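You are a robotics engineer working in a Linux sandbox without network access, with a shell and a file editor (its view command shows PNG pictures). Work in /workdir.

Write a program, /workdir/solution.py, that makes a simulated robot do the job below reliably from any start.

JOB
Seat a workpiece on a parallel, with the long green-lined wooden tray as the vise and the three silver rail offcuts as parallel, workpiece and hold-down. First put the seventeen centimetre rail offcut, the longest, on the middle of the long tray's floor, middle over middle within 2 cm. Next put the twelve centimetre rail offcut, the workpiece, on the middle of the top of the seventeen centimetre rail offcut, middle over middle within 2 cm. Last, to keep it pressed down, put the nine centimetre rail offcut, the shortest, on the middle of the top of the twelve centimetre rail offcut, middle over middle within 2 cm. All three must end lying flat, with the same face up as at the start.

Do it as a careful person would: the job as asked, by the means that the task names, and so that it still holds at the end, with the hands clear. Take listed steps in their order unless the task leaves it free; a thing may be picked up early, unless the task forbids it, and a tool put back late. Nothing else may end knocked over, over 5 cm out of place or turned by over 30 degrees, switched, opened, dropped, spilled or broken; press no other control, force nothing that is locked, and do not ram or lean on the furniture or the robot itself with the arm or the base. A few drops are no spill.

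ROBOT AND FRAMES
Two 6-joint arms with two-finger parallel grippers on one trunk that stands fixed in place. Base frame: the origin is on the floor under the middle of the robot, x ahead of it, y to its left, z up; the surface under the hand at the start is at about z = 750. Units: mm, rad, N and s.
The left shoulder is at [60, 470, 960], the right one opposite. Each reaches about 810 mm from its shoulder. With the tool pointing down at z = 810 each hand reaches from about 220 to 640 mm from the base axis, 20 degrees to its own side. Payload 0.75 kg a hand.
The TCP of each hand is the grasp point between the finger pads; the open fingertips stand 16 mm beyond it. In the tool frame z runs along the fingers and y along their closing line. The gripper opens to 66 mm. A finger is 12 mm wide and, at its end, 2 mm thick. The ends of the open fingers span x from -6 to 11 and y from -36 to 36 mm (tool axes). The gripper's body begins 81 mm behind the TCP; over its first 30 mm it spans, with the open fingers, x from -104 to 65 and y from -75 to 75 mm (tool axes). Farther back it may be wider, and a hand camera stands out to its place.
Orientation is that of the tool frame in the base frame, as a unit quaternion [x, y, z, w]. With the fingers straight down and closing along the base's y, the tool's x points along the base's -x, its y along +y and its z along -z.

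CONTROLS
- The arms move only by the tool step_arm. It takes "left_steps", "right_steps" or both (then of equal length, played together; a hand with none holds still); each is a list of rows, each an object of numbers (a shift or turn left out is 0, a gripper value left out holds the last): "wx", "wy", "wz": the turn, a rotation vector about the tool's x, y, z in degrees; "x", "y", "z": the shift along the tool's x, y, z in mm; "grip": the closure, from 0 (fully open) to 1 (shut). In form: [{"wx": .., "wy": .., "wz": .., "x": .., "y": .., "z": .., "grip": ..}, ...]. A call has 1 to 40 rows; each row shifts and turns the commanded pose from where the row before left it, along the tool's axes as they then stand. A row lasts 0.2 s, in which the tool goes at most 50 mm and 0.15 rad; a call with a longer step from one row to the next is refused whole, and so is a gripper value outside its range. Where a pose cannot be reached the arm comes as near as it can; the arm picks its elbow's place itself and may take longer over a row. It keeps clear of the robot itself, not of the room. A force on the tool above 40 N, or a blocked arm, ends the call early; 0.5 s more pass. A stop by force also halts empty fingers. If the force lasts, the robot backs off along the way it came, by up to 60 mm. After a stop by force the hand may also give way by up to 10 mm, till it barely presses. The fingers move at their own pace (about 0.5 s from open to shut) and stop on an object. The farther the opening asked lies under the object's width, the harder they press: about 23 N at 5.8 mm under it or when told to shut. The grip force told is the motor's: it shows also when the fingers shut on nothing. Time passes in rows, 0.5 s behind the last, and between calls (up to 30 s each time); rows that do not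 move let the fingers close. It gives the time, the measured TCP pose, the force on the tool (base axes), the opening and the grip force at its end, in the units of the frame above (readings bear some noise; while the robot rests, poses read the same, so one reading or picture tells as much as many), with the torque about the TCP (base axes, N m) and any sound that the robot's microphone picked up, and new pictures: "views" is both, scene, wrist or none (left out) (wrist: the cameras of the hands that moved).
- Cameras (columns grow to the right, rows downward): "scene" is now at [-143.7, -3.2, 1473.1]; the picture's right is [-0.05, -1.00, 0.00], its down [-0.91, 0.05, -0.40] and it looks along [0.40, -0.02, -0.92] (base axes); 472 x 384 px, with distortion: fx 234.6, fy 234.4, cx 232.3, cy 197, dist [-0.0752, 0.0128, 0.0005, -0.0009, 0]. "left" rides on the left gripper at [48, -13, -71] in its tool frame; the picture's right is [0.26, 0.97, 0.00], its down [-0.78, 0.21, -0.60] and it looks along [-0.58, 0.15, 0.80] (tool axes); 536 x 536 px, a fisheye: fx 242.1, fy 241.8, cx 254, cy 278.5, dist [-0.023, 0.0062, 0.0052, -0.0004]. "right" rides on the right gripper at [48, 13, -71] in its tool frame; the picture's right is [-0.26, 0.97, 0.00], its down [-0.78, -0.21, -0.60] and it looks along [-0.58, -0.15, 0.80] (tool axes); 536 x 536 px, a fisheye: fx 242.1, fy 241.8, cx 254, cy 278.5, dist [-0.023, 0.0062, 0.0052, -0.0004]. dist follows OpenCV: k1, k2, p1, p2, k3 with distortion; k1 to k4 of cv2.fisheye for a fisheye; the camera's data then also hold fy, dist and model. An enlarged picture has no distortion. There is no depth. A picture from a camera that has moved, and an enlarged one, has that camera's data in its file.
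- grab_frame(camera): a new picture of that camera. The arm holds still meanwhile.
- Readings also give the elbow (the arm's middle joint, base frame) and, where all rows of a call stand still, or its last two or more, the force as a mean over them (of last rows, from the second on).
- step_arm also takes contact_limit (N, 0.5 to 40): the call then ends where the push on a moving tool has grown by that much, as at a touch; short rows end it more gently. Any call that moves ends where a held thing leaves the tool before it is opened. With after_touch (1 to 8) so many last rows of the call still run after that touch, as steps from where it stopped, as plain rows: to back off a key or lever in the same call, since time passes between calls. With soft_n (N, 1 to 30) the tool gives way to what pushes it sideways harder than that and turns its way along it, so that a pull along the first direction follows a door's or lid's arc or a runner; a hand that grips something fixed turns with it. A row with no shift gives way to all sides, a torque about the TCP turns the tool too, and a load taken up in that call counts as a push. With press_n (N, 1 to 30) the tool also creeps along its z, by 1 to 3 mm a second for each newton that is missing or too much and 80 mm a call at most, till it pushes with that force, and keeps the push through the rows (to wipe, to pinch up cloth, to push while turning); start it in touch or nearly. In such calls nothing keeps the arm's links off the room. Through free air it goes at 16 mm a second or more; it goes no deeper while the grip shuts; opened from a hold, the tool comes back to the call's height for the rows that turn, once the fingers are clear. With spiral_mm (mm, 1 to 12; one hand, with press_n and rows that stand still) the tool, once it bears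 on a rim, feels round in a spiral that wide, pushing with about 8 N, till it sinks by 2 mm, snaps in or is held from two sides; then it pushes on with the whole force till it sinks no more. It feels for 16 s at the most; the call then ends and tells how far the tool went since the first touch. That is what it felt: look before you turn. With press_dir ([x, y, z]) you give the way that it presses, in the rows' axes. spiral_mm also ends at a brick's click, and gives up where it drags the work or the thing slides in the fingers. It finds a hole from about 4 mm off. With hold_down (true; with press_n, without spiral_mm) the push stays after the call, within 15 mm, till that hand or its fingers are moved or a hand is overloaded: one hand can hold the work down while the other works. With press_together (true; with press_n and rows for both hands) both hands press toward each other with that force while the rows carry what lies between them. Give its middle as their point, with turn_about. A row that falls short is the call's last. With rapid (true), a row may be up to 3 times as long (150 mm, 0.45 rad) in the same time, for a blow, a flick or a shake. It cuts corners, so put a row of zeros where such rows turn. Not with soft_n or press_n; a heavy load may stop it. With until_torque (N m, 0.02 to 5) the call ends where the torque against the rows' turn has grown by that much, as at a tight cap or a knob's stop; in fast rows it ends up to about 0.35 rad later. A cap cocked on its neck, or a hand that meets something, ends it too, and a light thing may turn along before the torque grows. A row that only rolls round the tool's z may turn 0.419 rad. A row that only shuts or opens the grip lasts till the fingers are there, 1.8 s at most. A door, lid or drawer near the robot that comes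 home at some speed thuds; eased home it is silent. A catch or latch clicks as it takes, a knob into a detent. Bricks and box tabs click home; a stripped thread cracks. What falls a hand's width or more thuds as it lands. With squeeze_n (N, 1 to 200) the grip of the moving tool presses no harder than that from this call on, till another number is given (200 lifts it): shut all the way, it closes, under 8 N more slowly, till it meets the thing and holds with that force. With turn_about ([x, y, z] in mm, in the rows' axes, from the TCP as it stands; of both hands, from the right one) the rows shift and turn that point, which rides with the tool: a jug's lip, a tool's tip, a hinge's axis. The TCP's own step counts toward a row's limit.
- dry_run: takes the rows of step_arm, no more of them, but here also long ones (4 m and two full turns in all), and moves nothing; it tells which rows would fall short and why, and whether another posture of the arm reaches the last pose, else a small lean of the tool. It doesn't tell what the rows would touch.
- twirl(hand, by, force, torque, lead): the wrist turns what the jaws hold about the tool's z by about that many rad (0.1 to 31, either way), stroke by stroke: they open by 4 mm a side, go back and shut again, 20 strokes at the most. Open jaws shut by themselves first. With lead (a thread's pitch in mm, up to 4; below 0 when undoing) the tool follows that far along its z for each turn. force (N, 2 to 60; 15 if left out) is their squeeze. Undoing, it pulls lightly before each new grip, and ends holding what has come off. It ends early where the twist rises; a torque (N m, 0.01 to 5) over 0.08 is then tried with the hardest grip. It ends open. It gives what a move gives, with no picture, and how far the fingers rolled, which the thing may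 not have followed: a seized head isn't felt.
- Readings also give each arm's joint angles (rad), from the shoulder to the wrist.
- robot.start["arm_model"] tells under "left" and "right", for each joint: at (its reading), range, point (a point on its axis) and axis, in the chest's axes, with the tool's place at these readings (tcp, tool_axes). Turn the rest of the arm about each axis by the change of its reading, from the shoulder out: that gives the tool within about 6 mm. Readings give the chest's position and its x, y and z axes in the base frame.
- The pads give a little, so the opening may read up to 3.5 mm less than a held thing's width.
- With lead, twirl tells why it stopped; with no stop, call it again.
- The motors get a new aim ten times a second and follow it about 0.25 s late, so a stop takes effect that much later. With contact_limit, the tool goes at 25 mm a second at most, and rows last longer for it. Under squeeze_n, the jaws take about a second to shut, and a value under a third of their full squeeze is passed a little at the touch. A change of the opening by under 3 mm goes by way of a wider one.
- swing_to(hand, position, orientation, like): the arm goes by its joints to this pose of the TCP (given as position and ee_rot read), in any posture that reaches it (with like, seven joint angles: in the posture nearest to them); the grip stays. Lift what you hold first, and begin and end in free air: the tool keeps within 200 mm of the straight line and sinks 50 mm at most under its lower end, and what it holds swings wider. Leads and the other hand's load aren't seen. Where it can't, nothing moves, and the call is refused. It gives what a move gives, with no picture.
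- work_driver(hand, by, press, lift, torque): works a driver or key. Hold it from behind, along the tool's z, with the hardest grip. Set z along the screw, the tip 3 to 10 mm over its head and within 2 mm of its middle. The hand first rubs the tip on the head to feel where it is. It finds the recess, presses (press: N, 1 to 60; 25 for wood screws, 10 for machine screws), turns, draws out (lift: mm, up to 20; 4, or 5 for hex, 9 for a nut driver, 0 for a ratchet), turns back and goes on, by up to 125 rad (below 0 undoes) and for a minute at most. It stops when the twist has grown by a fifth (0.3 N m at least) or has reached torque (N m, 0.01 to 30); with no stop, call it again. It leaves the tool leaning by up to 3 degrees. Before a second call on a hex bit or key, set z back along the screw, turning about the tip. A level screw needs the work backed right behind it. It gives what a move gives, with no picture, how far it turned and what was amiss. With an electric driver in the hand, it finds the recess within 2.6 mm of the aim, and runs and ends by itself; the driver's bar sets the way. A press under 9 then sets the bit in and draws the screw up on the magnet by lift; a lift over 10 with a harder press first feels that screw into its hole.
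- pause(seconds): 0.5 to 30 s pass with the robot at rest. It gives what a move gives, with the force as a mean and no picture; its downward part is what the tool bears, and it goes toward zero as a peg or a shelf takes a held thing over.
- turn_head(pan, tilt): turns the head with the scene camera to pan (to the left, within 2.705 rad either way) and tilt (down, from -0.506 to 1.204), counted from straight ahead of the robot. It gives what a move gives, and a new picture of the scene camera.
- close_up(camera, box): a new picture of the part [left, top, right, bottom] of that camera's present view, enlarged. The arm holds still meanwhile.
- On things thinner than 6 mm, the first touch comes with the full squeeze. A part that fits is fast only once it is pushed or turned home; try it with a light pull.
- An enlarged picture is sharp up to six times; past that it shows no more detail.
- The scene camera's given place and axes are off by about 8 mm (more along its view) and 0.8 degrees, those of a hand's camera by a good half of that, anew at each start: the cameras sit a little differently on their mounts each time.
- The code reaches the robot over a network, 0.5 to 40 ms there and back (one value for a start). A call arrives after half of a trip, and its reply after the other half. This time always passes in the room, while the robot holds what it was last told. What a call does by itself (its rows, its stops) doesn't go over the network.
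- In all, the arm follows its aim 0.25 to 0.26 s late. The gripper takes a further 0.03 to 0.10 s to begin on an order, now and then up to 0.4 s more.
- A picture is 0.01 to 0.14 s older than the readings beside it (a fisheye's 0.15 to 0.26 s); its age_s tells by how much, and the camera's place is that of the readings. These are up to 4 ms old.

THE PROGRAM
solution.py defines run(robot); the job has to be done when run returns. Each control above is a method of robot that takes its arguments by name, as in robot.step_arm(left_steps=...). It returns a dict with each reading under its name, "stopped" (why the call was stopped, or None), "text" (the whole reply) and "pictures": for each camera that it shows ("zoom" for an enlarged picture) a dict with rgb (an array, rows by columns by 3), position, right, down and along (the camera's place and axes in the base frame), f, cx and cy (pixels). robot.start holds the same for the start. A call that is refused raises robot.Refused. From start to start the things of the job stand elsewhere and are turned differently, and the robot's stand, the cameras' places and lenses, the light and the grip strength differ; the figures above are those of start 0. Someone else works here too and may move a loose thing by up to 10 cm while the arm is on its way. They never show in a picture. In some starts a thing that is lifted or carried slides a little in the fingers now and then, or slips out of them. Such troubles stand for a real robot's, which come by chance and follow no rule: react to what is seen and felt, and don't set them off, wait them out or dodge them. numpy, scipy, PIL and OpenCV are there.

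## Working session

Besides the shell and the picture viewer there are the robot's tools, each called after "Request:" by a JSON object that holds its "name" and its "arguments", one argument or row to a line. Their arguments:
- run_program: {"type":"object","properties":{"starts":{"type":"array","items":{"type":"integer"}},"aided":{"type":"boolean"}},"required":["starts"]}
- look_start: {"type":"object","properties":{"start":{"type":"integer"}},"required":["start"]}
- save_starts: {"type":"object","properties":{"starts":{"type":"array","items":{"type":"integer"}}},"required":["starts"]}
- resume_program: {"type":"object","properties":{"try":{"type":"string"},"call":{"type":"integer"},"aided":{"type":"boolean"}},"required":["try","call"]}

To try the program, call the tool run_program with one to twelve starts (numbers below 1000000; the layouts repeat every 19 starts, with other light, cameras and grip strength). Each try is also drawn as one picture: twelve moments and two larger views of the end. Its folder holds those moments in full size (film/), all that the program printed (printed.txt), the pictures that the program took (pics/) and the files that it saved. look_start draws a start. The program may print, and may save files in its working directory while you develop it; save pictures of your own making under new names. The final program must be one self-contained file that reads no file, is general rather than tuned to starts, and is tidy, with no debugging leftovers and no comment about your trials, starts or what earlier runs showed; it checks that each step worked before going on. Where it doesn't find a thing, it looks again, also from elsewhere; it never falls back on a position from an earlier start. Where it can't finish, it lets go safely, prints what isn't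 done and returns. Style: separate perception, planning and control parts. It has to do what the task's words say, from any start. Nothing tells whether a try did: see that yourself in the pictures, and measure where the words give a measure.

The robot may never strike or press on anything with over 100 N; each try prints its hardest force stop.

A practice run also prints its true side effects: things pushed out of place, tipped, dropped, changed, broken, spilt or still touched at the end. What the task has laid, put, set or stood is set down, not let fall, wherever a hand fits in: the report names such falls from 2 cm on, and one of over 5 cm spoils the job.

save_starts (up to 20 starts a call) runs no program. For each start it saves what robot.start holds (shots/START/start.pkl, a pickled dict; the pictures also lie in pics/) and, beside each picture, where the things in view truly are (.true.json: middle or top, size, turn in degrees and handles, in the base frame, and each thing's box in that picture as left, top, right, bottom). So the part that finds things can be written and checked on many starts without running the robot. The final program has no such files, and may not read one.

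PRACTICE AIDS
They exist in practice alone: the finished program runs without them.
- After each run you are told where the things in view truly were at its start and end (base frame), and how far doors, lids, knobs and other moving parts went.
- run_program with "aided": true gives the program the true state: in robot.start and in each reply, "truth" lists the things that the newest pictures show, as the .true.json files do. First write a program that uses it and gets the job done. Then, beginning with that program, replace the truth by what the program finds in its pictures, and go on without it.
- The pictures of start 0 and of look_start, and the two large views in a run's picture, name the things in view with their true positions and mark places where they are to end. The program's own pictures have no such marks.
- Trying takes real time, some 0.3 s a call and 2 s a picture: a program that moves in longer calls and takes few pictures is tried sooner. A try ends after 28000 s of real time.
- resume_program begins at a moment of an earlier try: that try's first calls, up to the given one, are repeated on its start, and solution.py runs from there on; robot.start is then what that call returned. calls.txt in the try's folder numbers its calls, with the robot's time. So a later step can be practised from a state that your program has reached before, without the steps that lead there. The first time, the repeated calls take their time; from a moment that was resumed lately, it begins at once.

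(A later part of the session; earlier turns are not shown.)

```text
truly, at the end (base frame, mm): seventeen centimetre rail offcut middle [335.0, -26.0, 768.0], turned 0.0 degrees; capture tray top [333.0, -27.0, 755.0], turned -180.0 degrees; twelve centimetre rail offcut middle [335.0, -25.0, 793.0], turned 0.0 degrees; nine centimetre rail offcut middle [335.0, -26.0, 818.0], turned 180.0 degrees; weighing tray middle [430.0, 370.0, 758.0], turned -90.0 degrees; clock rocker middle [569.0, -320.0, 813.0], turned to -6.0 degrees (shut -6.0, open 6.0); clock start button middle [521.0, -298.0, 771.0], slid to -0.0 (shut 0.0, open 3.0); chess clock middle [563.0, -320.0, 779.0], turned -90.0 degrees; kitchen scale tare button middle [564.0, 315.0, 769.0], slid to -0.0 (shut 0.0, open 2.0); sponge middle [550.0, 215.0, 766.0]; eraser middle [515.0, -185.0, 756.0], turned -15.0 degrees; black king middle [608.0, -613.0, 834.0], turned -96.0 degrees; kitchen scale middle [650.0, 370.0, 759.0], turned -90.0 degrees
truly, parts that move: clock rocker turns from -6 (shut) to 6 (open) degrees: -6 at the start, -6 to -6 on the way, -6 at the end; clock start button slides from 0 (shut) to 3 (open) mm: -0 at the start, -0 to -0 on the way, -0 at the end; clock minutes button slides from 0 (shut) to 3 (open) mm: -0 at the start, -0 to -0 on the way, -0 at the end; clock reset button slides from 0 (shut) to 3 (open) mm: -0 at the start, -0 to -0 on the way, -0 at the end; clock power switch slides from 0 (shut) to 14 (open) mm: 14 at the start, 14 to 14 on the way, 14 at the end; battery lid turns from 0 (shut) to 88 (open) degrees: -0 at the start, -0 to -0 on the way, -0 at the end; battery lid catch slides from 0 (shut) to 9 (open) mm: 0 at the start, 0 to 0 on the way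, 0 at the end; kitchen scale tare button slides from 0 (shut) to 2 (open) mm: -0 at the start, -0 to -0 on the way, -0 at the end
The three rails are stacked in the middle of the tray.
170r0 120r0 90l5 calls 137 pics 35 t 207 real 297

start 78: the program ran to its end; ended at 267 s after 171 calls; force stops 0; side effects: none; picture: runs/044_start78/film.png
truly, at the start (base frame, mm): seventeen centimetre rail offcut middle [323.0, -74.0, 763.0], turned 0.0 degrees; capture tray top [491.0, -25.0, 755.0], turned -2.0 degrees; twelve centimetre rail offcut middle [404.0, -244.0, 763.0], turned -90.0 degrees; nine centimetre rail offcut middle [432.0, 181.0, 763.0], turned -90.0 degrees; eraser middle [565.0, -185.0, 756.0], turned -15.0 degrees; capture tray middle [491.0, -25.0, 758.0], turned -2.0 degrees; clock minutes button middle [571.0, -259.0, 771.0], slid to -0.0 (shut 0.0, open 3.0); clock start button middle [571.0, -298.0, 771.0], slid to -0.0 (shut 0.0, open 3.0); clock rocker middle [619.0, -320.0, 813.0], turned to -6.0 degrees (shut -6.0, open 6.0); clock reset button middle [571.0, -337.0, 771.0], slid to -0.0 (shut 0.0, open 3.0); score card middle [610.0, -90.0, 750.0], turned -86.0 degrees; chess clock middle [613.0, -320.0, 779.0], turned -90.0 degrees; battery lid middle [660.0, -320.0, 778.0], turned to -0.0 degrees (shut 0.0, open 88.0); sponge middle [600.0, 215.0, 766.0]; pencil middle [685.0, -90.0, 754.0], turned -96.0 degrees; weighing tray middle [480.0, 370.0, 758.0], turned -90.0 degrees
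truly, at the end (base frame, mm): seventeen centimetre rail offcut middle [490.0, -28.0, 768.0], turned -2.0 degrees; capture tray top [491.0, -25.0, 755.0], turned -2.0 degrees; twelve centimetre rail offcut middle [490.0, -29.0, 793.0], turned 180.0 degrees; nine centimetre rail offcut middle [486.0, -31.0, 818.0], turned 179.0 degrees; weighing tray middle [480.0, 370.0, 758.0], turned -90.0 degrees; clock power switch middle [571.0, -385.0, 772.0], slid to 14.0 (shut 0.0, open 14.0); clock rocker middle [619.0, -320.0, 813.0], turned to -6.0 degrees (shut -6.0, open 6.0); chess clock middle [613.0, -320.0, 779.0], turned -90.0 degrees; kitchen scale tare button middle [614.0, 315.0, 769.0], slid to -0.0 (shut 0.0, open 2.0); eraser middle [565.0, -185.0, 756.0], turned -15.0 degrees; sponge middle [600.0, 215.0, 766.0]; battery lid middle [660.0, -320.0, 778.0], turned to -0.0 degrees (shut 0.0, open 88.0)
truly, parts that move: clock minutes button slides from 0 (shut) to 3 (open) mm: -0 at the start, -0 to -0 on the way, -0 at the end; clock start button slides from 0 (shut) to 3 (open) mm: -0 at the start, -0 to -0 on the way, -0 at the end; clock rocker turns from -6 (shut) to 6 (open) degrees: -6 at the start, -6 to -6 on the way, -6 at the end; clock reset button slides from 0 (shut) to 3 (open) mm: -0 at the start, -0 to -0 on the way, -0 at the end; battery lid turns from 0 (shut) to 88 (open) degrees: -0 at the start, -0 to -0 on the way, -0 at the end; kitchen scale tare button slides from 0 (shut) to 2 (open) mm: -0 at the start, -0 to -0 on the way, -0 at the end; clock power switch slides from 0 (shut) to 14 (open) mm: 14 at the start, 14 to 14 on the way, 14 at the end; ink pad lid turns from 0 (shut) to 130 (open) degrees: -0 at the start, -0 to -0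 on the way, -0 at the end
The three rails are stacked in the middle of the tray.
170r20 120r20 90l0relay 90r20 calls 171 pics 41 t 267 real 353

start 79: the program ran to its end; ended at 570 s after 320 calls; force stops 0; side effects: none; picture: runs/044_start79/film.png
truly, at the start (base frame, mm): seventeen centimetre rail offcut middle [253.0, 27.0, 763.0], turned 0.0 degrees; capture tray top [376.0, -114.0, 755.0], turned -6.0 degrees; twelve centimetre rail offcut middle [263.0, -292.0, 763.0], turned -90.0 degrees; nine centimetre rail offcut middle [412.0, 327.0, 763.0], turned -90.0 degrees; capture tray middle [376.0, -114.0, 758.0], turned -6.0 degrees; clock minutes button middle [521.0, -209.0, 771.0], slid to -0.0 (shut 0.0, open 3.0); eraser middle [515.0, -135.0, 756.0], turned -15.0 degrees; sponge middle [550.0, 265.0, 766.0]; clock start button middle [521.0, -248.0, 771.0], slid to -0.0 (shut 0.0, open 3.0); clock rocker middle [569.0, -270.0, 813.0], turned to -6.0 degrees (shut -6.0, open 6.0); clock reset button middle [521.0, -287.0, 771.0], slid to -0.0 (shut 0.0, open 3.0); score card middle [560.0, -40.0, 750.0], turned -86.0 degrees; chess clock middle [563.0, -270.0, 779.0], turned -90.0 degrees; clock power switch middle [521.0, -335.0, 772.0], slid to 14.0 (shut 0.0, open 14.0); weighing tray middle [430.0, 420.0, 758.0], turned -90.0 degrees; kitchen scale tare button middle [564.0, 365.0, 769.0], slid to -0.0 (shut 0.0, open 2.0)
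truly, at the end (base frame, mm): seventeen centimetre rail offcut middle [377.0, -113.0, 768.0], turned -6.0 degrees; capture tray top [376.0, -114.0, 755.0], turned -6.0 degrees; twelve centimetre rail offcut middle [377.0, -112.0, 793.0], turned -6.0 degrees; nine centimetre rail offcut middle [377.0, -111.0, 818.0], turned 174.0 degrees; weighing tray middle [430.0, 420.0, 758.0], turned -90.0 degrees; clock rocker middle [569.0, -270.0, 813.0], turned to -6.0 degrees (shut -6.0, open 6.0); kitchen scale tare button middle [564.0, 365.0, 769.0], slid to -0.0 (shut 0.0, open 2.0); sponge middle [550.0, 265.0, 766.0]; chess clock middle [563.0, -270.0, 779.0], turned -90.0 degrees; capture tray middle [376.0, -114.0, 758.0], turned -6.0 degrees; black king middle [608.0, -563.0, 834.0], turned -96.0 degrees; battery lid middle [610.0, -270.0, 778.0], turned to -0.0 degrees (shut 0.0, open 88.0); eraser middle [515.0, -135.0, 756.0], turned -15.0 degrees; kitchen scale middle [650.0, 420.0, 759.0], turned -90.0 degrees; black pawn middle [663.0, -512.0, 813.0], turned -90.0 degrees
truly, parts that move: clock minutes button slides from 0 (shut) to 3 (open) mm: -0 at the start, -0 to -0 on the way, -0 at the end; clock start button slides from 0 (shut) to 3 (open) mm: -0 at the start, -0 to -0 on the way, -0 at the end; clock rocker turns from -6 (shut) to 6 (open) degrees: -6 at the start, -6 to -6 on the way, -6 at the end; clock reset button slides from 0 (shut) to 3 (open) mm: -0 at the start, -0 to -0 on the way, -0 at the end; clock power switch slides from 0 (shut) to 14 (open) mm: 14 at the start, 14 to 14 on the way, 14 at the end; kitchen scale tare button slides from 0 (shut) to 2 (open) mm: -0 at the start, -0 to -0 on the way, -0 at the end; battery lid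 turns from 0 (shut) to 88 (open) degrees: -0 at the start, -0 to -0 on the way, -0 at the end; battery lid catch slides from 0 (shut) to 9 (open) mm: 0 at the start, 0 to 0 on the way, 0 at the end
Setback: the rail lies elsewhere now.
Setback: the left arm was stopped (stopped in row 5 (left hand): the held thing left the tool; the commanded pose is now the measured one).
Setback: the right arm was stopped (stopped in row 15 (right hand): the held thing left the tool; the commanded pose is now the measured one).
Setback: the right arm does not reach [400.  34. 837.].
Setback: the right arm does not reach [400.  34. 836.].
Setback: the rail is not where it was.
The three rails are stacked in the middle of the tray.
Not confirmed: that a rail which fell has the same face up; its faces look alike.
170r0 120r0 120r0 90l0relay 90l0relay 90r-10 90r15 90r15 90r30 calls 320 pics 98 t 570 real 728

start 80: the program ran to its end; ended at 325 s after 202 calls; force stops 0; side effects: none; picture: runs/044_start80/film.png
truly, at the start (base frame, mm): seventeen centimetre rail offcut middle [235.0, -58.0, 763.0], turned 0.0 degrees; capture tray top [380.0, -50.0, 755.0], turned 0.0 degrees; twelve centimetre rail offcut middle [290.0, -374.0, 763.0], turned -90.0 degrees; nine centimetre rail offcut middle [267.0, 185.0, 763.0], turned -90.0 degrees; capture tray middle [380.0, -50.0, 758.0], turned 0.0 degrees; sponge middle [550.0, 215.0, 766.0]; clock minutes button middle [521.0, -259.0, 771.0], slid to -0.0 (shut 0.0, open 3.0); score card middle [560.0, -90.0, 750.0], turned -86.0 degrees; clock start button middle [521.0, -298.0, 771.0], slid to -0.0 (shut 0.0, open 3.0); eraser middle [515.0, -185.0, 756.0], turned -15.0 degrees; clock rocker middle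 [569.0, -320.0, 813.0], turned to -6.0 degrees (shut -6.0, open 6.0); clock reset button middle [521.0, -337.0, 771.0], slid to -0.0 (shut 0.0, open 3.0); rubber stamp middle [670.0, 40.0, 789.0], turned -80.0 degrees; clock power switch middle [521.0, -385.0, 772.0], slid to 14.0 (shut 0.0, open 14.0); chess clock middle [563.0, -320.0, 779.0], turned -90.0 degrees; pencil middle [635.0, -90.0, 754.0], turned -96.0 degrees
truly, at the end (base frame, mm): seventeen centimetre rail offcut middle [382.0, -49.0, 768.0], turned 0.0 degrees; capture tray top [380.0, -50.0, 755.0], turned 0.0 degrees; twelve centimetre rail offcut middle [382.0, -48.0, 793.0], turned 0.0 degrees; nine centimetre rail offcut middle [383.0, -49.0, 818.0], turned -180.0 degrees; weighing tray middle [430.0, 370.0, 758.0], turned -90.0 degrees; clock rocker middle [569.0, -320.0, 813.0], turned to -6.0 degrees (shut -6.0, open 6.0); clock minutes button middle [521.0, -259.0, 771.0], slid to -0.0 (shut 0.0, open 3.0); kitchen scale tare button middle [564.0, 315.0, 769.0], slid to -0.0 (shut 0.0, open 2.0); chess clock middle [563.0, -320.0, 779.0], turned -90.0 degrees; sponge middle [550.0, 215.0, 766.0]; eraser middle [515.0, -185.0, 756.0], turned -15.0 degrees; black king middle [608.0, -613.0, 834.0], turned -96.0 degrees; kitchen scale middle [650.0, 370.0, 759.0], turned -90.0 degrees
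truly, parts that move: clock minutes button slides from 0 (shut) to 3 (open) mm: -0 at the start, -0 to -0 on the way, -0 at the end; clock start button slides from 0 (shut) to 3 (open) mm: -0 at the start, -0 to -0 on the way, -0 at the end; clock rocker turns from -6 (shut) to 6 (open) degrees: -6 at the start, -6 to -6 on the way, -6 at the end; clock reset button slides from 0 (shut) to 3 (open) mm: -0 at the start, -0 to -0 on the way, -0 at the end; clock power switch slides from 0 (shut) to 14 (open) mm: 14 at the start, 14 to 14 on the way, 14 at the end; battery lid turns from 0 (shut) to 88 (open) degrees: -0 at the start, -0 to -0 on the way, -0 at the end; battery lid catch slides from 0 (shut) to 9 (open) mm: 0 at the start, 0 to 0 on the way, 0 at the end; kitchen scale tare button slides from 0 (shut) to 2 (open) mm: -0 at the start, -0 to -0 on the way, -0 at the end
Setback: the rail lies elsewhere now.
Setback: the right arm was stopped (stopped in row 11 (right hand): the held thing left the tool; the commanded pose is now the measured one).
Setback: the left arm was stopped (stopped in row 18 (left hand): the held thing left the tool; the commanded pose is now the measured one).
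The three rails are stacked in the middle of the tray.
Not confirmed: that a rail which fell has the same face up; its faces look alike.
170r0L5 170r0 120r5 120r0 90l15 90l15 TILT nine 90 calls 202 pics 46 t 325 real 424

start 81: the program ran to its end; ended at 224 s after 140 calls; force stops 0; side effects: none; picture: runs/044_start81/film.png
truly, at the start (base frame, mm): seventeen centimetre rail offcut middle [257.0, -127.0, 763.0], turned 0.0 degrees; capture tray top [380.0, -8.0, 755.0], turned -176.0 degrees; twelve centimetre rail offcut middle [317.0, -301.0, 763.0], turned -90.0 degrees; nine centimetre rail offcut middle [307.0, 242.0, 763.0], turned -90.0 degrees; clock rocker middle [569.0, -320.0, 813.0], turned to -6.0 degrees (shut -6.0, open 6.0); clock minutes button middle [521.0, -259.0, 771.0], slid to -0.0 (shut 0.0, open 3.0); clock start button middle [521.0, -298.0, 771.0], slid to -0.0 (shut 0.0, open 3.0); clock reset button middle [521.0, -337.0, 771.0], slid to -0.0 (shut 0.0, open 3.0); eraser middle [515.0, -185.0, 756.0], turned -15.0 degrees; chess clock middle [563.0, -320.0, 779.0], turned -90.0 degrees; clock power switch middle [521.0, -385.0, 772.0], slid to 14.0 (shut 0.0, open 14.0); battery lid middle [610.0, -320.0, 778.0], turned to -0.0 degrees (shut 0.0, open 88.0); battery lid catch middle [616.0, -358.0, 781.0], slid to 0.0 (shut 0.0, open 9.0); score card middle [560.0, -90.0, 750.0], turned -86.0 degrees; capture tray middle [380.0, -8.0, 758.0], turned -176.0 degrees; pencil middle [635.0, -90.0, 754.0], turned -96.0 degrees
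truly, at the end (base frame, mm): seventeen centimetre rail offcut middle [381.0, -6.0, 768.0], turned 5.0 degrees; capture tray top [380.0, -8.0, 755.0], turned -176.0 degrees; twelve centimetre rail offcut middle [381.0, -6.0, 793.0], turned 4.0 degrees; nine centimetre rail offcut middle [382.0, -7.0, 818.0], turned 4.0 degrees; weighing tray middle [430.0, 370.0, 758.0], turned -90.0 degrees; clock rocker middle [569.0, -320.0, 813.0], turned to -6.0 degrees (shut -6.0, open 6.0); clock minutes button middle [521.0, -259.0, 771.0], slid to -0.0 (shut 0.0, open 3.0); chess clock middle [563.0, -320.0, 779.0], turned -90.0 degrees; kitchen scale tare button middle [564.0, 315.0, 769.0], slid to -0.0 (shut 0.0, open 2.0); sponge middle [550.0, 215.0, 766.0]; battery lid middle [610.0, -320.0, 778.0], turned to -0.0 degrees (shut 0.0, open 88.0); eraser middle [515.0, -185.0, 756.0], turned -15.0 degrees; black king middle [608.0, -613.0, 834.0], turned -96.0 degrees; kitchen scale middle [650.0, 370.0, 759.0], turned -90.0 degrees
truly, parts that move: clock rocker turns from -6 (shut) to 6 (open) degrees: -6 at the start, -6 to -6 on the way, -6 at the end; clock minutes button slides from 0 (shut) to 3 (open) mm: -0 at the start, -0 to -0 on the way, -0 at the end; clock start button slides from 0 (shut) to 3 (open) mm: -0 at the start, -0 to -0 on the way, -0 at the end; clock reset button slides from 0 (shut) to 3 (open) mm: -0 at the start, -0 to -0 on the way, -0 at the end; clock power switch slides from 0 (shut) to 14 (open) mm: 14 at the start, 14 to 14 on the way, 14 at the end; battery lid turns from 0 (shut) to 88 (open) degrees: -0 at the start, -0 to -0 on the way, -0 at the end; battery lid catch slides from 0 (shut) to 9 (open) mm: 0 at the start, 0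 to 0 on the way, 0 at the end; kitchen scale tare button slides from 0 (shut) to 2 (open) mm: -0 at the start, -0 to -0 on the way, -0 at the end
Setback: the rail lies elsewhere now.
The three rails are stacked in the middle of the tray.
170r0 170r0 120r5 90l10 calls 140 pics 33 t 224 real 323

start 82: the program ran to its end; ended at 334 s after 198 calls; force stops 0; side effects: none; picture: runs/044_start82/film.png
truly, at the start (base frame, mm): seventeen centimetre rail offcut middle [283.0, -133.0, 763.0], turned 0.0 degrees; capture tray top [386.0, -120.0, 755.0], turned 5.0 degrees; twelve centimetre rail offcut middle [370.0, -307.0, 763.0], turned -90.0 degrees; nine centimetre rail offcut middle [378.0, 134.0, 763.0], turned -90.0 degrees; clock rocker middle [569.0, -320.0, 813.0], turned to -6.0 degrees (shut -6.0, open 6.0); clock power switch middle [521.0, -385.0, 772.0], slid to 14.0 (shut 0.0, open 14.0); clock reset button middle [521.0, -337.0, 771.0], slid to -0.0 (shut 0.0, open 3.0); clock start button middle [521.0, -298.0, 771.0], slid to -0.0 (shut 0.0, open 3.0); chess clock middle [563.0, -320.0, 779.0], turned -90.0 degrees; clock minutes button middle [521.0, -259.0, 771.0], slid to -0.0 (shut 0.0, open 3.0); battery lid catch middle [616.0, -358.0, 781.0], slid to 0.0 (shut 0.0, open 9.0); battery lid middle [610.0, -320.0, 778.0], turned to -0.0 degrees (shut 0.0, open 88.0); eraser middle [515.0, -185.0, 756.0], turned -15.0 degrees; capture tray middle [386.0, -120.0, 758.0], turned 5.0 degrees; black king middle [608.0, -613.0, 834.0], turned -96.0 degrees; black pawn middle [663.0, -562.0, 813.0], turned -90.0 degrees
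truly, at the end (base frame, mm): seventeen centimetre rail offcut middle [387.0, -116.0, 768.0], turned 6.0 degrees; capture tray top [385.0, -120.0, 755.0], turned 6.0 degrees; twelve centimetre rail offcut middle [389.0, -114.0, 793.0], turned 5.0 degrees; nine centimetre rail offcut middle [389.0, -114.0, 818.0], turned -174.0 degrees; weighing tray middle [430.0, 370.0, 758.0], turned -90.0 degrees; clock reset button middle [521.0, -337.0, 771.0], slid to -0.0 (shut 0.0, open 3.0); clock rocker middle [569.0, -320.0, 813.0], turned to -6.0 degrees (shut -6.0, open 6.0); clock minutes button middle [521.0, -259.0, 771.0], slid to -0.0 (shut 0.0, open 3.0); chess clock middle [563.0, -320.0, 779.0], turned -90.0 degrees; kitchen scale tare button middle [564.0, 315.0, 769.0], slid to -0.0 (shut 0.0, open 2.0); capture tray middle [385.0, -120.0, 758.0], turned 6.0 degrees; battery lid middle [610.0, -320.0, 778.0], turned to -0.0 degrees (shut 0.0, open 88.0); sponge middle [550.0, 215.0, 766.0]; eraser middle [515.0, -185.0, 756.0], turned -15.0 degrees; black king middle [608.0, -613.0, 834.0], turned -96.0 degrees; kitchen scale middle [650.0, 370.0, 759.0], turned -90.0 degrees
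truly, parts that move: clock rocker turns from -6 (shut) to 6 (open) degrees: -6 at the start, -6 to -6 on the way, -6 at the end; clock power switch slides from 0 (shut) to 14 (open) mm: 14 at the start, 14 to 14 on the way, 14 at the end; clock reset button slides from 0 (shut) to 3 (open) mm: -0 at the start, -0 to -0 on the way, -0 at the end; clock start button slides from 0 (shut) to 3 (open) mm: -0 at the start, -0 to -0 on the way, -0 at the end; clock minutes button slides from 0 (shut) to 3 (open) mm: -0 at the start, -0 to -0 on the way, -0 at the end; battery lid catch slides from 0 (shut) to 9 (open) mm: 0 at the start, 0 to 0 on the way, 0 at the end; battery lid turns from 0 (shut) to 88 (open) degrees: -0 at the start, -0 to -0 on the way, -0 at the end; kitchen scale tare button slides from 0 (shut) to 2 (open) mm: -0 at the start, -0 to -0 on the way, -0 at the end
Setback: the right arm was stopped (stopped in row 15 (right hand): the held thing left the tool; the commanded pose is now the measured one).
The three rails are stacked in the middle of the tray.
Not confirmed: that a rail which fell has the same face up; its faces look alike.
170r0 170r0 120r0 90l0relay 90r0 calls 198 pics 49 t 334 real 453

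start 83: the program ran to its end; ended at 206 s after 133 calls; force stops 0; side effects: none; picture: runs/044_start83/film.png
truly, at the start (base frame, mm): seventeen centimetre rail offcut middle [325.0, -51.0, 763.0], turned 0.0 degrees; capture tray top [422.0, 9.0, 755.0], turned 178.0 degrees; twelve centimetre rail offcut middle [473.0, -235.0, 763.0], turned -90.0 degrees; nine centimetre rail offcut middle [333.0, 233.0, 763.0], turned -90.0 degrees; clock minutes button middle [571.0, -159.0, 771.0], slid to -0.0 (shut 0.0, open 3.0); clock start button middle [571.0, -198.0, 771.0], slid to -0.0 (shut 0.0, open 3.0); clock reset button middle [571.0, -237.0, 771.0], slid to -0.0 (shut 0.0, open 3.0); capture tray middle [422.0, 9.0, 758.0], turned 178.0 degrees; clock rocker middle [619.0, -220.0, 813.0], turned to -6.0 degrees (shut -6.0, open 6.0); eraser middle [565.0, -85.0, 756.0], turned -15.0 degrees; chess clock middle [613.0, -220.0, 779.0], turned -90.0 degrees; score card middle [610.0, 10.0, 750.0], turned -86.0 degrees; sponge middle [600.0, 315.0, 766.0]; pencil middle [685.0, 10.0, 754.0], turned -96.0 degrees
truly, at the end (base frame, mm): seventeen centimetre rail offcut middle [423.0, 9.0, 768.0], turned -2.0 degrees; capture tray top [422.0, 9.0, 755.0], turned 178.0 degrees; twelve centimetre rail offcut middle [424.0, 11.0, 793.0], turned -1.0 degrees; nine centimetre rail offcut middle [425.0, 10.0, 818.0], turned 179.0 degrees; weighing tray middle [480.0, 470.0, 758.0], turned -90.0 degrees; sponge middle [600.0, 315.0, 766.0]; clock reset button middle [571.0, -237.0, 771.0], slid to -0.0 (shut 0.0, open 3.0); kitchen scale tare button middle [614.0, 415.0, 769.0], slid to -0.0 (shut 0.0, open 2.0); clock rocker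 middle [619.0, -220.0, 813.0], turned to -6.0 degrees (shut -6.0, open 6.0); clock start button middle [571.0, -198.0, 771.0], slid to -0.0 (shut 0.0, open 3.0); black king middle [658.0, -513.0, 834.0], turned -96.0 degrees; chess clock middle [613.0, -220.0, 779.0], turned -90.0 degrees
truly, parts that move: clock minutes button slides from 0 (shut) to 3 (open) mm: -0 at the start, -0 to -0 on the way, -0 at the end; clock start button slides from 0 (shut) to 3 (open) mm: -0 at the start, -0 to -0 on the way, -0 at the end; clock reset button slides from 0 (shut) to 3 (open) mm: -0 at the start, -0 to -0 on the way, -0 at the end; clock rocker turns from -6 (shut) to 6 (open) degrees: -6 at the start, -6 to -6 on the way, -6 at the end; clock power switch slides from 0 (shut) to 14 (open) mm: 14 at the start, 14 to 14 on the way, 14 at the end; kitchen scale tare button slides from 0 (shut) to 2 (open) mm: -0 at the start, -0 to -0 on the way, -0 at the end; battery lid turns from 0 (shut) to 88 (open) degrees: -0 at the start, -0 to -0 on the way, -0 at the end; ink pad lid turns from 0 (shut) to 130 (open) degrees: -0 at the start, -0 to -0 on the way, -0 at the end
The three rails are stacked in the middle of the tray.
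170r15 120r15 90l10 calls 133 pics 31 t 206 real 291

start 88: the program ran to its end; ended at 239 s after 148 calls; force stops 0; side effects: none; picture: runs/044_start88/film.png
truly, at the start (base frame, mm): seventeen centimetre rail offcut middle [290.0, -101.0, 763.0], turned 0.0 degrees; capture tray top [434.0, -44.0, 755.0], turned -175.0 degrees; twelve centimetre rail offcut middle [314.0, -300.0, 763.0], turned -90.0 degrees; nine centimetre rail offcut middle [427.0, 140.0, 763.0], turned -90.0 degrees; capture tray middle [434.0, -44.0, 758.0], turned -175.0 degrees; clock rocker middle [619.0, -270.0, 813.0], turned to -6.0 degrees (shut -6.0, open 6.0); eraser middle [565.0, -135.0, 756.0], turned -15.0 degrees; chess clock middle [613.0, -270.0, 779.0], turned -90.0 degrees; score card middle [610.0, -40.0, 750.0], turned -86.0 degrees; sponge middle [600.0, 265.0, 766.0]; battery lid middle [660.0, -270.0, 778.0], turned to -0.0 degrees (shut 0.0, open 88.0); weighing tray middle [480.0, 420.0, 758.0], turned -90.0 degrees
truly, at the end (base frame, mm): seventeen centimetre rail offcut middle [437.0, -44.0, 768.0], turned 5.0 degrees; capture tray top [434.0, -44.0, 755.0], turned -175.0 degrees; twelve centimetre rail offcut middle [438.0, -45.0, 793.0], turned -176.0 degrees; nine centimetre rail offcut middle [439.0, -45.0, 818.0], turned -176.0 degrees; weighing tray middle [480.0, 420.0, 758.0], turned -90.0 degrees; clock start button middle [571.0, -248.0, 771.0], slid to -0.0 (shut 0.0, open 3.0); clock rocker middle [619.0, -270.0, 813.0], turned to -6.0 degrees (shut -6.0, open 6.0); kitchen scale tare button middle [614.0, 365.0, 769.0], slid to -0.0 (shut 0.0, open 2.0); sponge middle [600.0, 265.0, 766.0]; chess clock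 middle [613.0, -270.0, 779.0], turned -90.0 degrees; black king middle [658.0, -563.0, 834.0], turned -96.0 degrees
truly, parts that move: clock rocker turns from -6 (shut) to 6 (open) degrees: -6 at the start, -6 to -6 on the way, -6 at the end; battery lid turns from 0 (shut) to 88 (open) degrees: -0 at the start, -0 to -0 on the way, -0 at the end; clock reset button slides from 0 (shut) to 3 (open) mm: -0 at the start, -0 to -0 on the way, -0 at the end; clock start button slides from 0 (shut) to 3 (open) mm: -0 at the start, -0 to -0 on the way, -0 at the end; clock minutes button slides from 0 (shut) to 3 (open) mm: -0 at the start, -0 to -0 on the way, -0 at the end; clock power switch slides from 0 (shut) to 14 (open) mm: 14 at the start, 14 to 14 on the way, 14 at the end; kitchen scale tare button slides from 0 (shut) to 2 (open) mm: -0 at the start, -0 to -0 on the way, -0 at the end; ink pad lid turns from 0 (shut) to 130 (open) degrees: -0 at the start, -0 to -0 on the way, -0 at the end
Setback: the rail lies elsewhere now.
The three rails are stacked in the middle of the tray.
170r0 120r5 90l25 90l25 calls 148 pics 36 t 239 real 325

start 95: the program ran to its end; ended at 219 s after 134 calls; force stops 0; side effects: none; picture: runs/044_start95/film.png
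truly, at the start (base frame, mm): seventeen centimetre rail offcut middle [246.0, 83.0, 763.0], turned 0.0 degrees; capture tray top [373.0, -53.0, 755.0], turned 3.0 degrees; twelve centimetre rail offcut middle [285.0, -267.0, 763.0], turned -90.0 degrees; nine centimetre rail offcut middle [333.0, 343.0, 763.0], turned -90.0 degrees; sponge middle [550.0, 265.0, 766.0]; capture tray middle [373.0, -53.0, 758.0], turned 3.0 degrees; kitchen scale tare button middle [564.0, 365.0, 769.0], slid to -0.0 (shut 0.0, open 2.0); weighing tray middle [430.0, 420.0, 758.0], turned -90.0 degrees; eraser middle [515.0, -135.0, 756.0], turned -15.0 degrees; clock minutes button middle [521.0, -209.0, 771.0], slid to -0.0 (shut 0.0, open 3.0); clock start button middle [521.0, -248.0, 771.0], slid to -0.0 (shut 0.0, open 3.0); score card middle [560.0, -40.0, 750.0], turned -86.0 degrees; clock rocker middle [569.0, -270.0, 813.0], turned to -6.0 degrees (shut -6.0, open 6.0); rubber stamp middle [670.0, 90.0, 789.0], turned -80.0 degrees; kitchen scale middle [650.0, 420.0, 759.0], turned -90.0 degrees; chess clock middle [563.0, -270.0, 779.0], turned -90.0 degrees
truly, at the end (base frame, mm): seventeen centimetre rail offcut middle [372.0, -54.0, 768.0], turned 3.0 degrees; capture tray top [373.0, -53.0, 755.0], turned 3.0 degrees; twelve centimetre rail offcut middle [375.0, -50.0, 793.0], turned 3.0 degrees; nine centimetre rail offcut middle [375.0, -49.0, 818.0], turned 3.0 degrees; weighing tray middle [430.0, 420.0, 758.0], turned -90.0 degrees; clock rocker middle [569.0, -270.0, 813.0], turned to -6.0 degrees (shut -6.0, open 6.0); clock start button middle [521.0, -248.0, 771.0], slid to -0.0 (shut 0.0, open 3.0); kitchen scale tare button middle [564.0, 365.0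, 769.0], slid to -0.0 (shut 0.0, open 2.0); chess clock middle [563.0, -270.0, 779.0], turned -90.0 degrees; sponge middle [550.0, 265.0, 766.0]; black king middle [608.0, -563.0, 834.0], turned -96.0 degrees; battery lid middle [610.0, -270.0, 778.0], turned to -0.0 degrees (shut 0.0, open 88.0); eraser middle [515.0, -135.0, 756.0], turned -15.0 degrees; black pawn middle [663.0, -512.0, 813.0], turned -90.0 degrees; kitchen scale middle [650.0, 420.0, 759.0], turned -90.0 degrees
truly, parts that move: kitchen scale tare button slides from 0 (shut) to 2 (open) mm: -0 at the start, -0 to -0 on the way, -0 at the end; clock minutes button slides from 0 (shut) to 3 (open) mm: -0 at the start, -0 to -0 on the way, -0 at the end; clock start button slides from 0 (shut) to 3 (open) mm: -0 at the start, -0 to -0 on the way, -0 at the end; clock rocker turns from -6 (shut) to 6 (open) degrees: -6 at the start, -6 to -6 on the way, -6 at the end; battery lid turns from 0 (shut) to 88 (open) degrees: -0 at the start, -0 to -0 on the way, -0 at the end; clock reset button slides from 0 (shut) to 3 (open) mm: -0 at the start, -0 to -0 on the way, -0 at the end; battery lid catch slides from 0 (shut) to 9 (open) mm: 0 at the start, 0 to 0 on the way, 0 at the end; clock power switch slides from 0 (shut) to 14 (open) mm: 14 at the start, 14 to 14 on the way, 14 at the end
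The three rails are stacked in the middle of the tray.
170r0 120r0 90l15 calls 134 pics 32 t 219 real 299
```

```bash
cd /workdir; mkdir -p dev/old/v11; cp dev/p?_*.py dev/old/v11/; grep -v '^   [cd]' runs/044_start80/trace.txt | cut -c1-160 | tail -52; echo; grep -n "STOPPED" -B4 -A3 runs/044_start80/trace.txt | cut -c1-170
```

```text
  #21 trackS 170 [376.9 -42.9 767.3] h90.3 p-0.0 d [ 0.7 -1.9 -0.2] si1.00/1.0 sl0.90/1.0 fr1.00/0.9 ba1.00/1.0 true [382.0, -49.0, 768.0] 0.0
  #22 find [120] 120 [ 311.6 -314.5  760.7] h160.8 p-0.2 true [312.0, -318.0, 763.0] -109.0
PLAN 120 right pitch 0 lean 0 [ 311.6 -314.5  762.5] h-19.2 p0.0 -> [376.9 -42.9 792.5] h90.3 p0.0
  #23 find [120] 120 [ 312.2 -315.1  760.9] h160.7 p-1.4 true [312.0, -318.0, 763.0] -109.0
  #24 find [120] 120 [ 311.9 -315.   760.6] h160.7 p-2.0 true [312.0, -318.0, 763.0] -109.0
  #25 find [120] 120 [ 311.5 -315.   761. ] h160.7 p-2.2 true [312.0, -318.0, 763.0] -109.0
  #26 trackH 120 [ 311.6 -315.8  803.7] h-19.1 p1.6 d [-0.2 -1.1  0.2] si1.00/0.6 sl1.00/1.0 fr1.00/1.0 ba1.00/1.0 true [313.0, -319.0, 805.0] -109.0
     held [ 6.  -1.1  8.5] h-0.3 p1.8
  #27 trackH 120 [376.4 -63.8 813.2] h90.1 p0.6 d [-0.1  0.8 -1.4] si1.00/0.6 sl0.97/1.0 fr1.00/0.9 ba1.00/1.0 true [380.0, -68.0, 815.0] 0.0 TILT1
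     held [ 6.  -0.3  9.9] h-0.3 p2.5
  #27 tray [376.5 -45.6 755. ] h90.0 p0.0 tilt [-2.4  0.1] rise 0.3 si1.00/0.51 en1.00/0.53 true [380.0, -50.0, 758.0] 0.0
  #28 trackH 120 [377.6 -44.  803.3] h90.1 p0.2 d [ 0.1  0.5 -0.3] si1.00/0.6 sl0.97/1.0 fr1.00/0.9 ba1.00/1.0 true [382.0, -48.0, 805.0] 0.0 TILT1
     held [ 5.9  0.2 10.2] h-0.4 p2.7
  #28 tray [376.2 -45.6 755. ] h90.0 p0.0 tilt [-2.3 -0. ] rise 0.8 si1.00/0.57 en1.00/0.06 true [380.0, -50.0, 758.0] 0.0
  #28 stub 170 missing False d [ 0.7  0.3 -0.1] si1.00/0.1 sl1.00/0.1 fr0.00/0.0 ba1.00/1.0 len 10
  #29 tray [377.  -44.6 755. ] h90.1 p0.0 tilt [-2.2 -0.2] rise 0.5 si1.00/0.83 en1.00/0.98 true [380.0, -50.0, 758.0] 0.0
  #29 trackS 120 [378.5 -42.8 791.9] h89.8 p-0.0 d [ 1.1  0.3 -0.6] si1.00/1.0 sl0.83/1.0 fr0.38/1.0 ba1.00/1.0 true [382.0, -48.0, 793.0] 0.0
  #30 fingers [ 4.  -2.2  3.6]
  #30 tray [375.6 -51.9 755. ] h90.8 p0.0 tilt [ 0.4 -0.1] rise 4.8 si1.00/1.00 en1.00/0.81 true [380.0, -50.0, 758.0] 0.0
  #31 find [90] 90 [263.2 184.  763.6] h0.5 p-0.9 true [267.0, 185.0, 763.0] -90.0
PLAN 90 left pitch 15 lean 0 [263.2 184.  763.6] h-179.5 p0.0 -> [377.1 -50.1 817.5] h-89.5 p0.0
  #32 find [90] 90 [267.6 184.  758.8] h0.2 p0.2 true [267.0, 185.0, 763.0] -90.0
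  #33 find [90] 90 [267.2 183.7 759.7] h0.1 p0.6 true [267.0, 185.0, 763.0] -90.0
  #34 find [90] 90 [267.  183.2 760.3] h0.2 p1.0 true [267.0, 185.0, 763.0] -90.0
  #35 trackH 90 [267.  182.5 802.9] h179.7 p0.0 d [ 0.2  1.3 -0.2] si1.00/0.5 sl0.93/1.0 fr1.00/1.0 ba1.00/1.0 true [267.0, 184.0, 805.0] -90.0
     held [3.2 1.3 7.8] h0.5 p-15.0
   STOPPED step_arm stopped in row 18 (left hand): the held thing left the tool; the comma [352.6, 112.4, 811.4] [300.4, -402.2, 1030.4]
PRINT Setback: the left arm was stopped (stopped in row 18 (left hand): the held thing left the tool; the commanded pose is now the measured one).
  #36 fingers [1.7 1.9 0.2]
  #36 tray None si0.97/1.00 en0.00/0.83 true [380.0, -50.0, 758.0] 0.0
  #36 tray [376.3 -44.1 755. ] h90.4 p0.0 tilt [-2.5  0.4] rise 0.2 si1.00/1.00 en1.00/0.77 true [380.0, -50.0, 758.0] 0.0
  #36 trackS 120 [378.4 -42.5 792.1] h90.0 p-0.0 d [ 0.8 -0.3 -0.4] si1.00/1.0 sl0.88/1.0 fr0.62/1.0 ba1.00/1.0 true [382.0, -48.0, 793.0] 0.0
  #37 fingers [ 4.5 -2.   2. ]
  #37 tray [375.  -51.7 755. ] h90.8 p0.0 tilt [0.4 0.1] rise 4.8 si1.00/1.00 en1.00/0.77 true [380.0, -50.0, 758.0] 0.0
  #38 find [90] 90 [353.9 119.9 769.2] h67.6 p-11.5 true [360.0, 122.0, 763.0] -8.0 TILT90
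PLAN 90 left pitch 15 lean 0 [353.9 119.9 769.2] h-112.4 p11.5 -> [377.1 -50.1 817.5] h-89.5 p0.0
  #39 find [90] 90 [357.6 123.5 760.8] h68.0 p1.2 true [360.0, 122.0, 763.0] -8.0 TILT90
  #40 find [90] 90 [357.7 121.9 760.7] h68.2 p0.4 true [360.0, 122.0, 763.0] -8.0 TILT90
  #41 find [90] 90 [357.4 121.4 761.1] h68.3 p0.5 true [360.0, 122.0, 763.0] -8.0 TILT90
  #42 trackH 90 [357.9 123.  803.4] h-111.9 p-0.6 d [-0.1  0.4 -0.3] si1.00/0.5 sl1.00/1.0 fr1.00/0.9 ba1.00/1.0 true [361.0, 124.0, 805.0] 8.0 TILT90
     held [3.  0.4 9.5] h0.5 p-15.5
  #43 trackH 90 [375.2  10.2 839.4] h-89.4 p-0.5 d [-0.2 -0.1  0.2] si1.00/0.5 sl1.00/1.0 fr1.00/0.9 ba1.00/1.0 true [379.0, 12.0, 841.0] 54.0 TILT90
     held [3.1 0.3 9.2] h0.5 p-15.7
  #43 tray [376.5 -50.9 755. ] h90.7 p0.0 tilt [-0.   0.3] rise 4.9 si0.94/0.33 en1.00/0.50 true [380.0, -50.0, 758.0] 0.0
  #44 trackH 90 [378.9 -48.6 827.7] h-89.2 p0.1 d [ 0.  -0.1 -0.5] si1.00/0.5 sl1.00/1.0 fr1.00/0.9 ba1.00/1.0 true [383.0, -47.0, 829.0] 69.0 TILT90
     held [3.3 0.2 9.7] h0.4 p-15.5
  #44 tray [375.4 -50.6 755. ] h90.8 p0.0 tilt [0.2 0.3] rise 4.8 si1.00/0.60 en0.00/0.00 true [380.0, -50.0, 758.0] 0.0
  #44 stub 120 missing False d [ 0.5 -0.3 -0.1] si1.00/0.1 sl1.00/0.1 fr0.00/0.0 ba1.00/1.0 len 13
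  #45 tray [376.1 -52.1 755. ] h90.8 p0.0 tilt [-0.3  0.2] rise 4.6 si1.00/0.91 en0.78/0.84 true [380.0, -50.0, 758.0] 0.0
  #45 trackS 90 [379.  -49.9 818.2] h90.5 p-0.0 d [ 0.5 -0.7  0.7] si1.00/1.0 sl1.00/1.0 fr1.00/1.0 ba1.00/1.0 true [383.0, -49.0, 818.0] -180.0 TILT90
PRINT The three rails are stacked in the middle of the tray.
PRINT Not confirmed: that a rail which fell has the same face up; its faces look alike.

95-   c83 t119 r at [ 286.9 -375.3  783.1] err [-1.4 -0.1 -0.9] dq [1 3 1 0 2 1] fr [-31  18  -1   5] w24.6 el2.44 F13 feel
96-   c85 t122 r at [ 285.5 -375.4  812.5] err [-1.2 -0.8 -0.3] dq [-2  0  3  2  2  1] fr [-31  18  -1   6] w25.0 el2.44 F12 
97-  #20 trackH 120 [ 287.1 -374.9  804.3] h178.5 p-0.3 d [ 0.2 -0.6  0. ] si0.97/0.5 sl1.00/1.0 fr1.00/1.0 ba1.00/1.0 true [289.0, -375.0, 808.0] -91.0
98-     held [ 2.2 -0.6  8.2] h0.6 p-5.5
99:   STOPPED step_arm stopped in row 11 (right hand): the held thing left the tool; the comm [297.9, 401.7, 1036.6] [324.1, -297.6, 812.0]
100-PRINT Setback: the right arm was stopped (stopped in row 11 (right hand): the held thing left the tool; the commanded pose is now the measured one).
101-   c89 t128 r at [ 328.4 -306.6  885.5] err [-1.5 -2.5  0.5] dq [-6 -5  5  1  5 -6] fr [-31  18  -1   6] w0.0 el2.13 F11 feel
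102-   c90 t134 r at [ 298.4 -402.  1030.2] err [-1.6 -2.   0.2] dq [-5 -7  5 -1  1 -1] fr [-31  18  -1   6] w0.0 el2.04 F8 
--
171-   c149 t235 l at [268.9 183.7 782. ] err [-1.   0.7 -2.4] dq [ 1  9 -3 -2  4  1] fr [-28  20  -3   6] w24.4 el1.95 F11 feel
172-   c151 t237 l at [266.  183.7 811.1] err [ 0.4  0.5 -1.5] dq [-1  5 -2 -2  0  1] fr [-30  22  -3   6] w24.9 el1.95 F16 
173-  #35 trackH 90 [267.  182.5 802.9] h179.7 p0.0 d [ 0.2  1.3 -0.2] si1.00/0.5 sl0.93/1.0 fr1.00/1.0 ba1.00/1.0 true [267.0, 184.0, 805.0] -90.0
174-     held [3.2 1.3 7.8] h0.5 p-15.0
175:   STOPPED step_arm stopped in row 18 (left hand): the held thing left the tool; the comma [352.6, 112.4, 811.4] [300.4, -402.2, 1030.4]
176-PRINT Setback: the left arm was stopped (stopped in row 18 (left hand): the held thing left the tool; the commanded pose is now the measured one).
177-   c155 t245 l at [354.3 138.  884.7] err [-1.7  2.8 -0.4] dq [-4 -1  3  3 13 -6] fr [-30  22  -3   6] w0.1 el1.71 F10 feel
178-   c156 t250 l at [ 300.   402.1 1030.2] err [0.  2.1 0.2] dq [-3  2 -3 -6  7 -2] fr [-30  22  -3   6] w0.1 el2.02 F13 
```

```bash
cd /workdir; grep -v '^   [cd]' runs/044_start79/trace.txt | grep -v "fingers\|held\|#.* tray" | cut -c1-160 | tail -62; cat dev/slips.py
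```

```text
  #37 find [90] 90 [414.3 329.1 763.2] h3.1 p-2.6 true [418.0, 335.0, 763.0] -86.0
PLAN 90 left pitch 0 lean 0 [414.3 329.1 763.2] h3.1 p0.0 -> [280.7  -7.2 762.5] h-96.9 p0.0
  #42 find [90] 90 [418.4 332.4 762.3] h3.7 p-0.2 true [418.0, 335.0, 763.0] -86.0
  #43 find [90] 90 [419.  333.2 761.8] h3.6 p0.3 true [418.0, 335.0, 763.0] -86.0
  #44 find [90] 90 [418.8 333.4 762.4] h3.6 p-0.2 true [418.0, 335.0, 763.0] -86.0
  #45 find [90] 90 [419.3 334.2 762.1] h3.7 p-0.4 true [418.0, 335.0, 763.0] -86.0
  #46 trackH 90 [418.1 334.2 801.9] h3.7 p-0.4 d [0. 0. 0.] si1.00/0.5 sl0.95/1.0 fr0.50/1.0 ba1.00/1.0 true [418.0, 335.0, 802.0] -86.0
  #47 trackH 90 [279.9  -9.3 803.5] h-96.9 p0.1 d [ 0.6  1.  -0.9] si1.00/0.5 sl1.00/1.0 fr1.00/1.0 ba1.00/1.0 true [280.0, -14.0, 802.0] 174.0 TILT1
  #49 find [90] 90 [286.9 -19.1 765.1] h84.8 p-0.2 true [279.0, -12.0, 763.0] 174.0
PLAN 90 right pitch -10 lean 0 [286.9 -19.1 765.1] h-95.2 p0.0 -> [ 380.8 -118.9  817.5] h-94.9 p0.0
  #50 find [90] 90 [275.4 -13.2 761.3] h85.2 p-2.1 true [279.0, -12.0, 763.0] 174.0
  #51 find [90] 90 [275.5 -13.3 761.8] h85.0 p-1.3 true [279.0, -12.0, 763.0] 174.0
  #52 find [90] 90 [275.4 -13.1 761.4] h85.1 p-2.1 true [279.0, -12.0, 763.0] 174.0
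  #53 find [90] 90 [275.1 -13.  761.6] h85.1 p-1.9 true [279.0, -12.0, 763.0] 174.0
  #54 trackH 90 [275.3 -13.2 802. ] h-95.4 p3.3 d [ 0.1  0.2 -0.4] si0.82/0.5 sl0.98/1.0 fr1.00/0.6 ba1.00/1.0 true [279.0, -12.0, 803.0] 173.0
  #55 trackS 120 [ 377.7 -119.7  792.7] h84.8 p-0.0 d [ 1.5 -0.3  0.2] si1.00/1.0 sl1.00/1.0 fr0.50/1.0 ba1.00/1.0 true [377.0, -112.0, 793.0] -6.0
  #56 find [90] 
  #57 find [90] 
  #58 find [90] 
  #59 find [90] 90 [404.9  30.7 759.8] h106.2 p-0.7 true [395.0, 33.0, 773.0] -171.0 TILT14
PLAN 90 right pitch 15 lean 0 [404.9  30.7 762.5] h106.2 p0.0 -> [ 377.7 -119.7  817.5] h84.8 p0.0
  #60 find [90] 90 [400.2  32.5 773.8] h100.4 p-12.8 true [395.0, 33.0, 773.0] -171.0 TILT14
PRINT Setback: the right arm does not reach [400.  34. 837.].
  #62 find [90] 90 [401.9  30.3 778.5] h109.4 p-0.0 true [395.0, 33.0, 773.0] -171.0 TILT14
  #63 find [] 
  #64 find [] 
  #66 find [90] 
  #67 find [90] 90 [404.1  29.4 763.4] h104.8 p-3.8 true [395.0, 33.0, 773.0] -171.0 TILT14
PLAN 90 right pitch 15 lean 0 [404.1  29.4 763.4] h104.8 p0.0 -> [ 379.9 -118.7  817.5] h84.9 p0.0
  #68 find [90] 90 [400.2  33.5 772.5] h100.4 p-11.8 true [395.0, 33.0, 773.0] -171.0 TILT14
PRINT Setback: the right arm does not reach [400.  34. 836.].
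  #70 find [90] 
  #71 find [90] 
  #72 find [90] 
  #73 find [90] 90 [394.5  26.6 777. ] h100.2 p-13.8 true [395.0, 33.0, 773.0] -171.0 TILT14
  #75 find [90] 
  #76 find [90] 
  #77 find [90] 
  #78 find [90] 
  #79 find [90] 
  #80 find [90] 
PRINT Setback: the rail is not where it was.
  #82 find [90] 90 [401.8  30.4 778.5] h109.4 p-0.0 true [395.0, 33.0, 773.0] -171.0 TILT14
  #83 find [90] 
  #84 find [90] 
  #85 find [90] 90 [391.5  25.5 781.7] h98.8 p-15.9 true [395.0, 33.0, 773.0] -171.0 TILT14
  #87 find [90] 
  #88 find [90] 
  #89 find [90] 
  #90 find [90] 90 [400.5  26.7 776.1] h99.7 p-15.3 true [395.0, 33.0, 773.0] -171.0 TILT14
PLAN 90 right pitch 30 lean 0 [400.5  26.7 776.1] h99.7 p-15.3 -> [ 379.4 -118.1  817.5] h84.9 p0.0
  #91 find [90] 90 [400.6  33.3 772.1] h100.6 p-11.4 true [395.0, 33.0, 773.0] -171.0 TILT14
  #92 find [90] 90 [400.5  33.9 772.7] h100.9 p-11.8 true [395.0, 33.0, 773.0] -171.0 TILT14
  #93 find [90] 
  #93 trackH 90 [400.7  33.7 772.3] h100.8 p-12.4 d [-0.1 -0.2 -0.5] si1.00/0.9 sl0.98/1.0 fr0.50/1.0 ba1.00/1.0 true [395.0, 33.0, 773.0] -171.0 TILT14
  #94 trackH 90 [398.5  58.1 805.7] h99.8 p-1.9 d [ 0.2 -0.6  1.2] si1.00/0.4 sl1.00/0.9 fr1.00/0.8 ba1.00/1.0 true [394.0, 58.0, 806.0] -172.0 TILT3
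  #95 trackH 90 [ 370.4 -216.2  838.6] h84.8 p-0.1 d [0. 0. 0.] si0.94/0.4 sl0.97/0.9 fr1.00/0.8 ba1.00/1.0 true [365.0, -218.0, 839.0] 174.0 TILT2
  #96 trackH 90 [ 380.5 -110.2  829. ] h85.3 p0.0 d [-0.   0.  -0.3] si1.00/0.4 sl0.97/0.9 fr1.00/0.8 ba1.00/1.0 true [375.0, -111.0, 830.0] 174.0 TILT1
  #96 stub 120 missing False d [ 0.7 -0.2 -0.4] si1.00/0.2 sl1.00/0.2 fr0.00/0.0 ba1.00/1.0 len 20
  #97 trackS 90 [ 382.2 -112.7  817.8] h84.9 p0.0 d [-0.1  1.1  0.3] si0.98/1.0 sl1.00/1.0 fr1.00/1.0 ba1.00/1.0 true [377.0, -111.0, 818.0] 174.0
PRINT The three rails are stacked in the middle of the tray.
PRINT Not confirmed: that a rail which fell has the same face up; its faces look alike.
import re,glob,sys
for f in sorted(sum((glob.glob(f'/workdir/runs/{r}_*/trace.txt') for r in sys.argv[1:]),[])):
    L=open(f).read().split('\n'); n=None; 
    for i,l in enumerate(L):
        m=re.match(r'PLAN (\d+) (\w+) pitch (\S+) lean (\S+)',l)
        if m: n=m.group(1); side=m.group(2); pl=m.group(3),m.group(4); held='-'
        if l.startswith('     held'): held=re.search(r'\[(.*?)\]',l).group(1).split()[2]
        if 'STOPPED' in l and 'held thing' in l:
            row=re.search(r'row (\d+)',l).group(1); ps=re.findall(r'\[(.*?)\]',l); p=ps[-2 if side=='left' else -1] if len(ps)>1 else '?'
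            prev=[x for x in L[:i] if re.match(r'   c\d+ t',x)][-1]; pp=re.search(r'at \[(.*?)\]',prev).group(1).split()
            def tr(lines):
                for x in lines:
                    m=re.search(rf'(?:track\w|\]) {n} .*?(true \[.*?\] \S+( TILT\d+)?)',x)
                    if m: return m.group(1).replace('.0','')
            print(f.split('/')[3],n,side[0],'p/l',*pl,'row',row,'heldz',held,'from',*pp,'stop',p,'| was',tr(L[:i][::-1]),'| now',tr(L[i:]))
```

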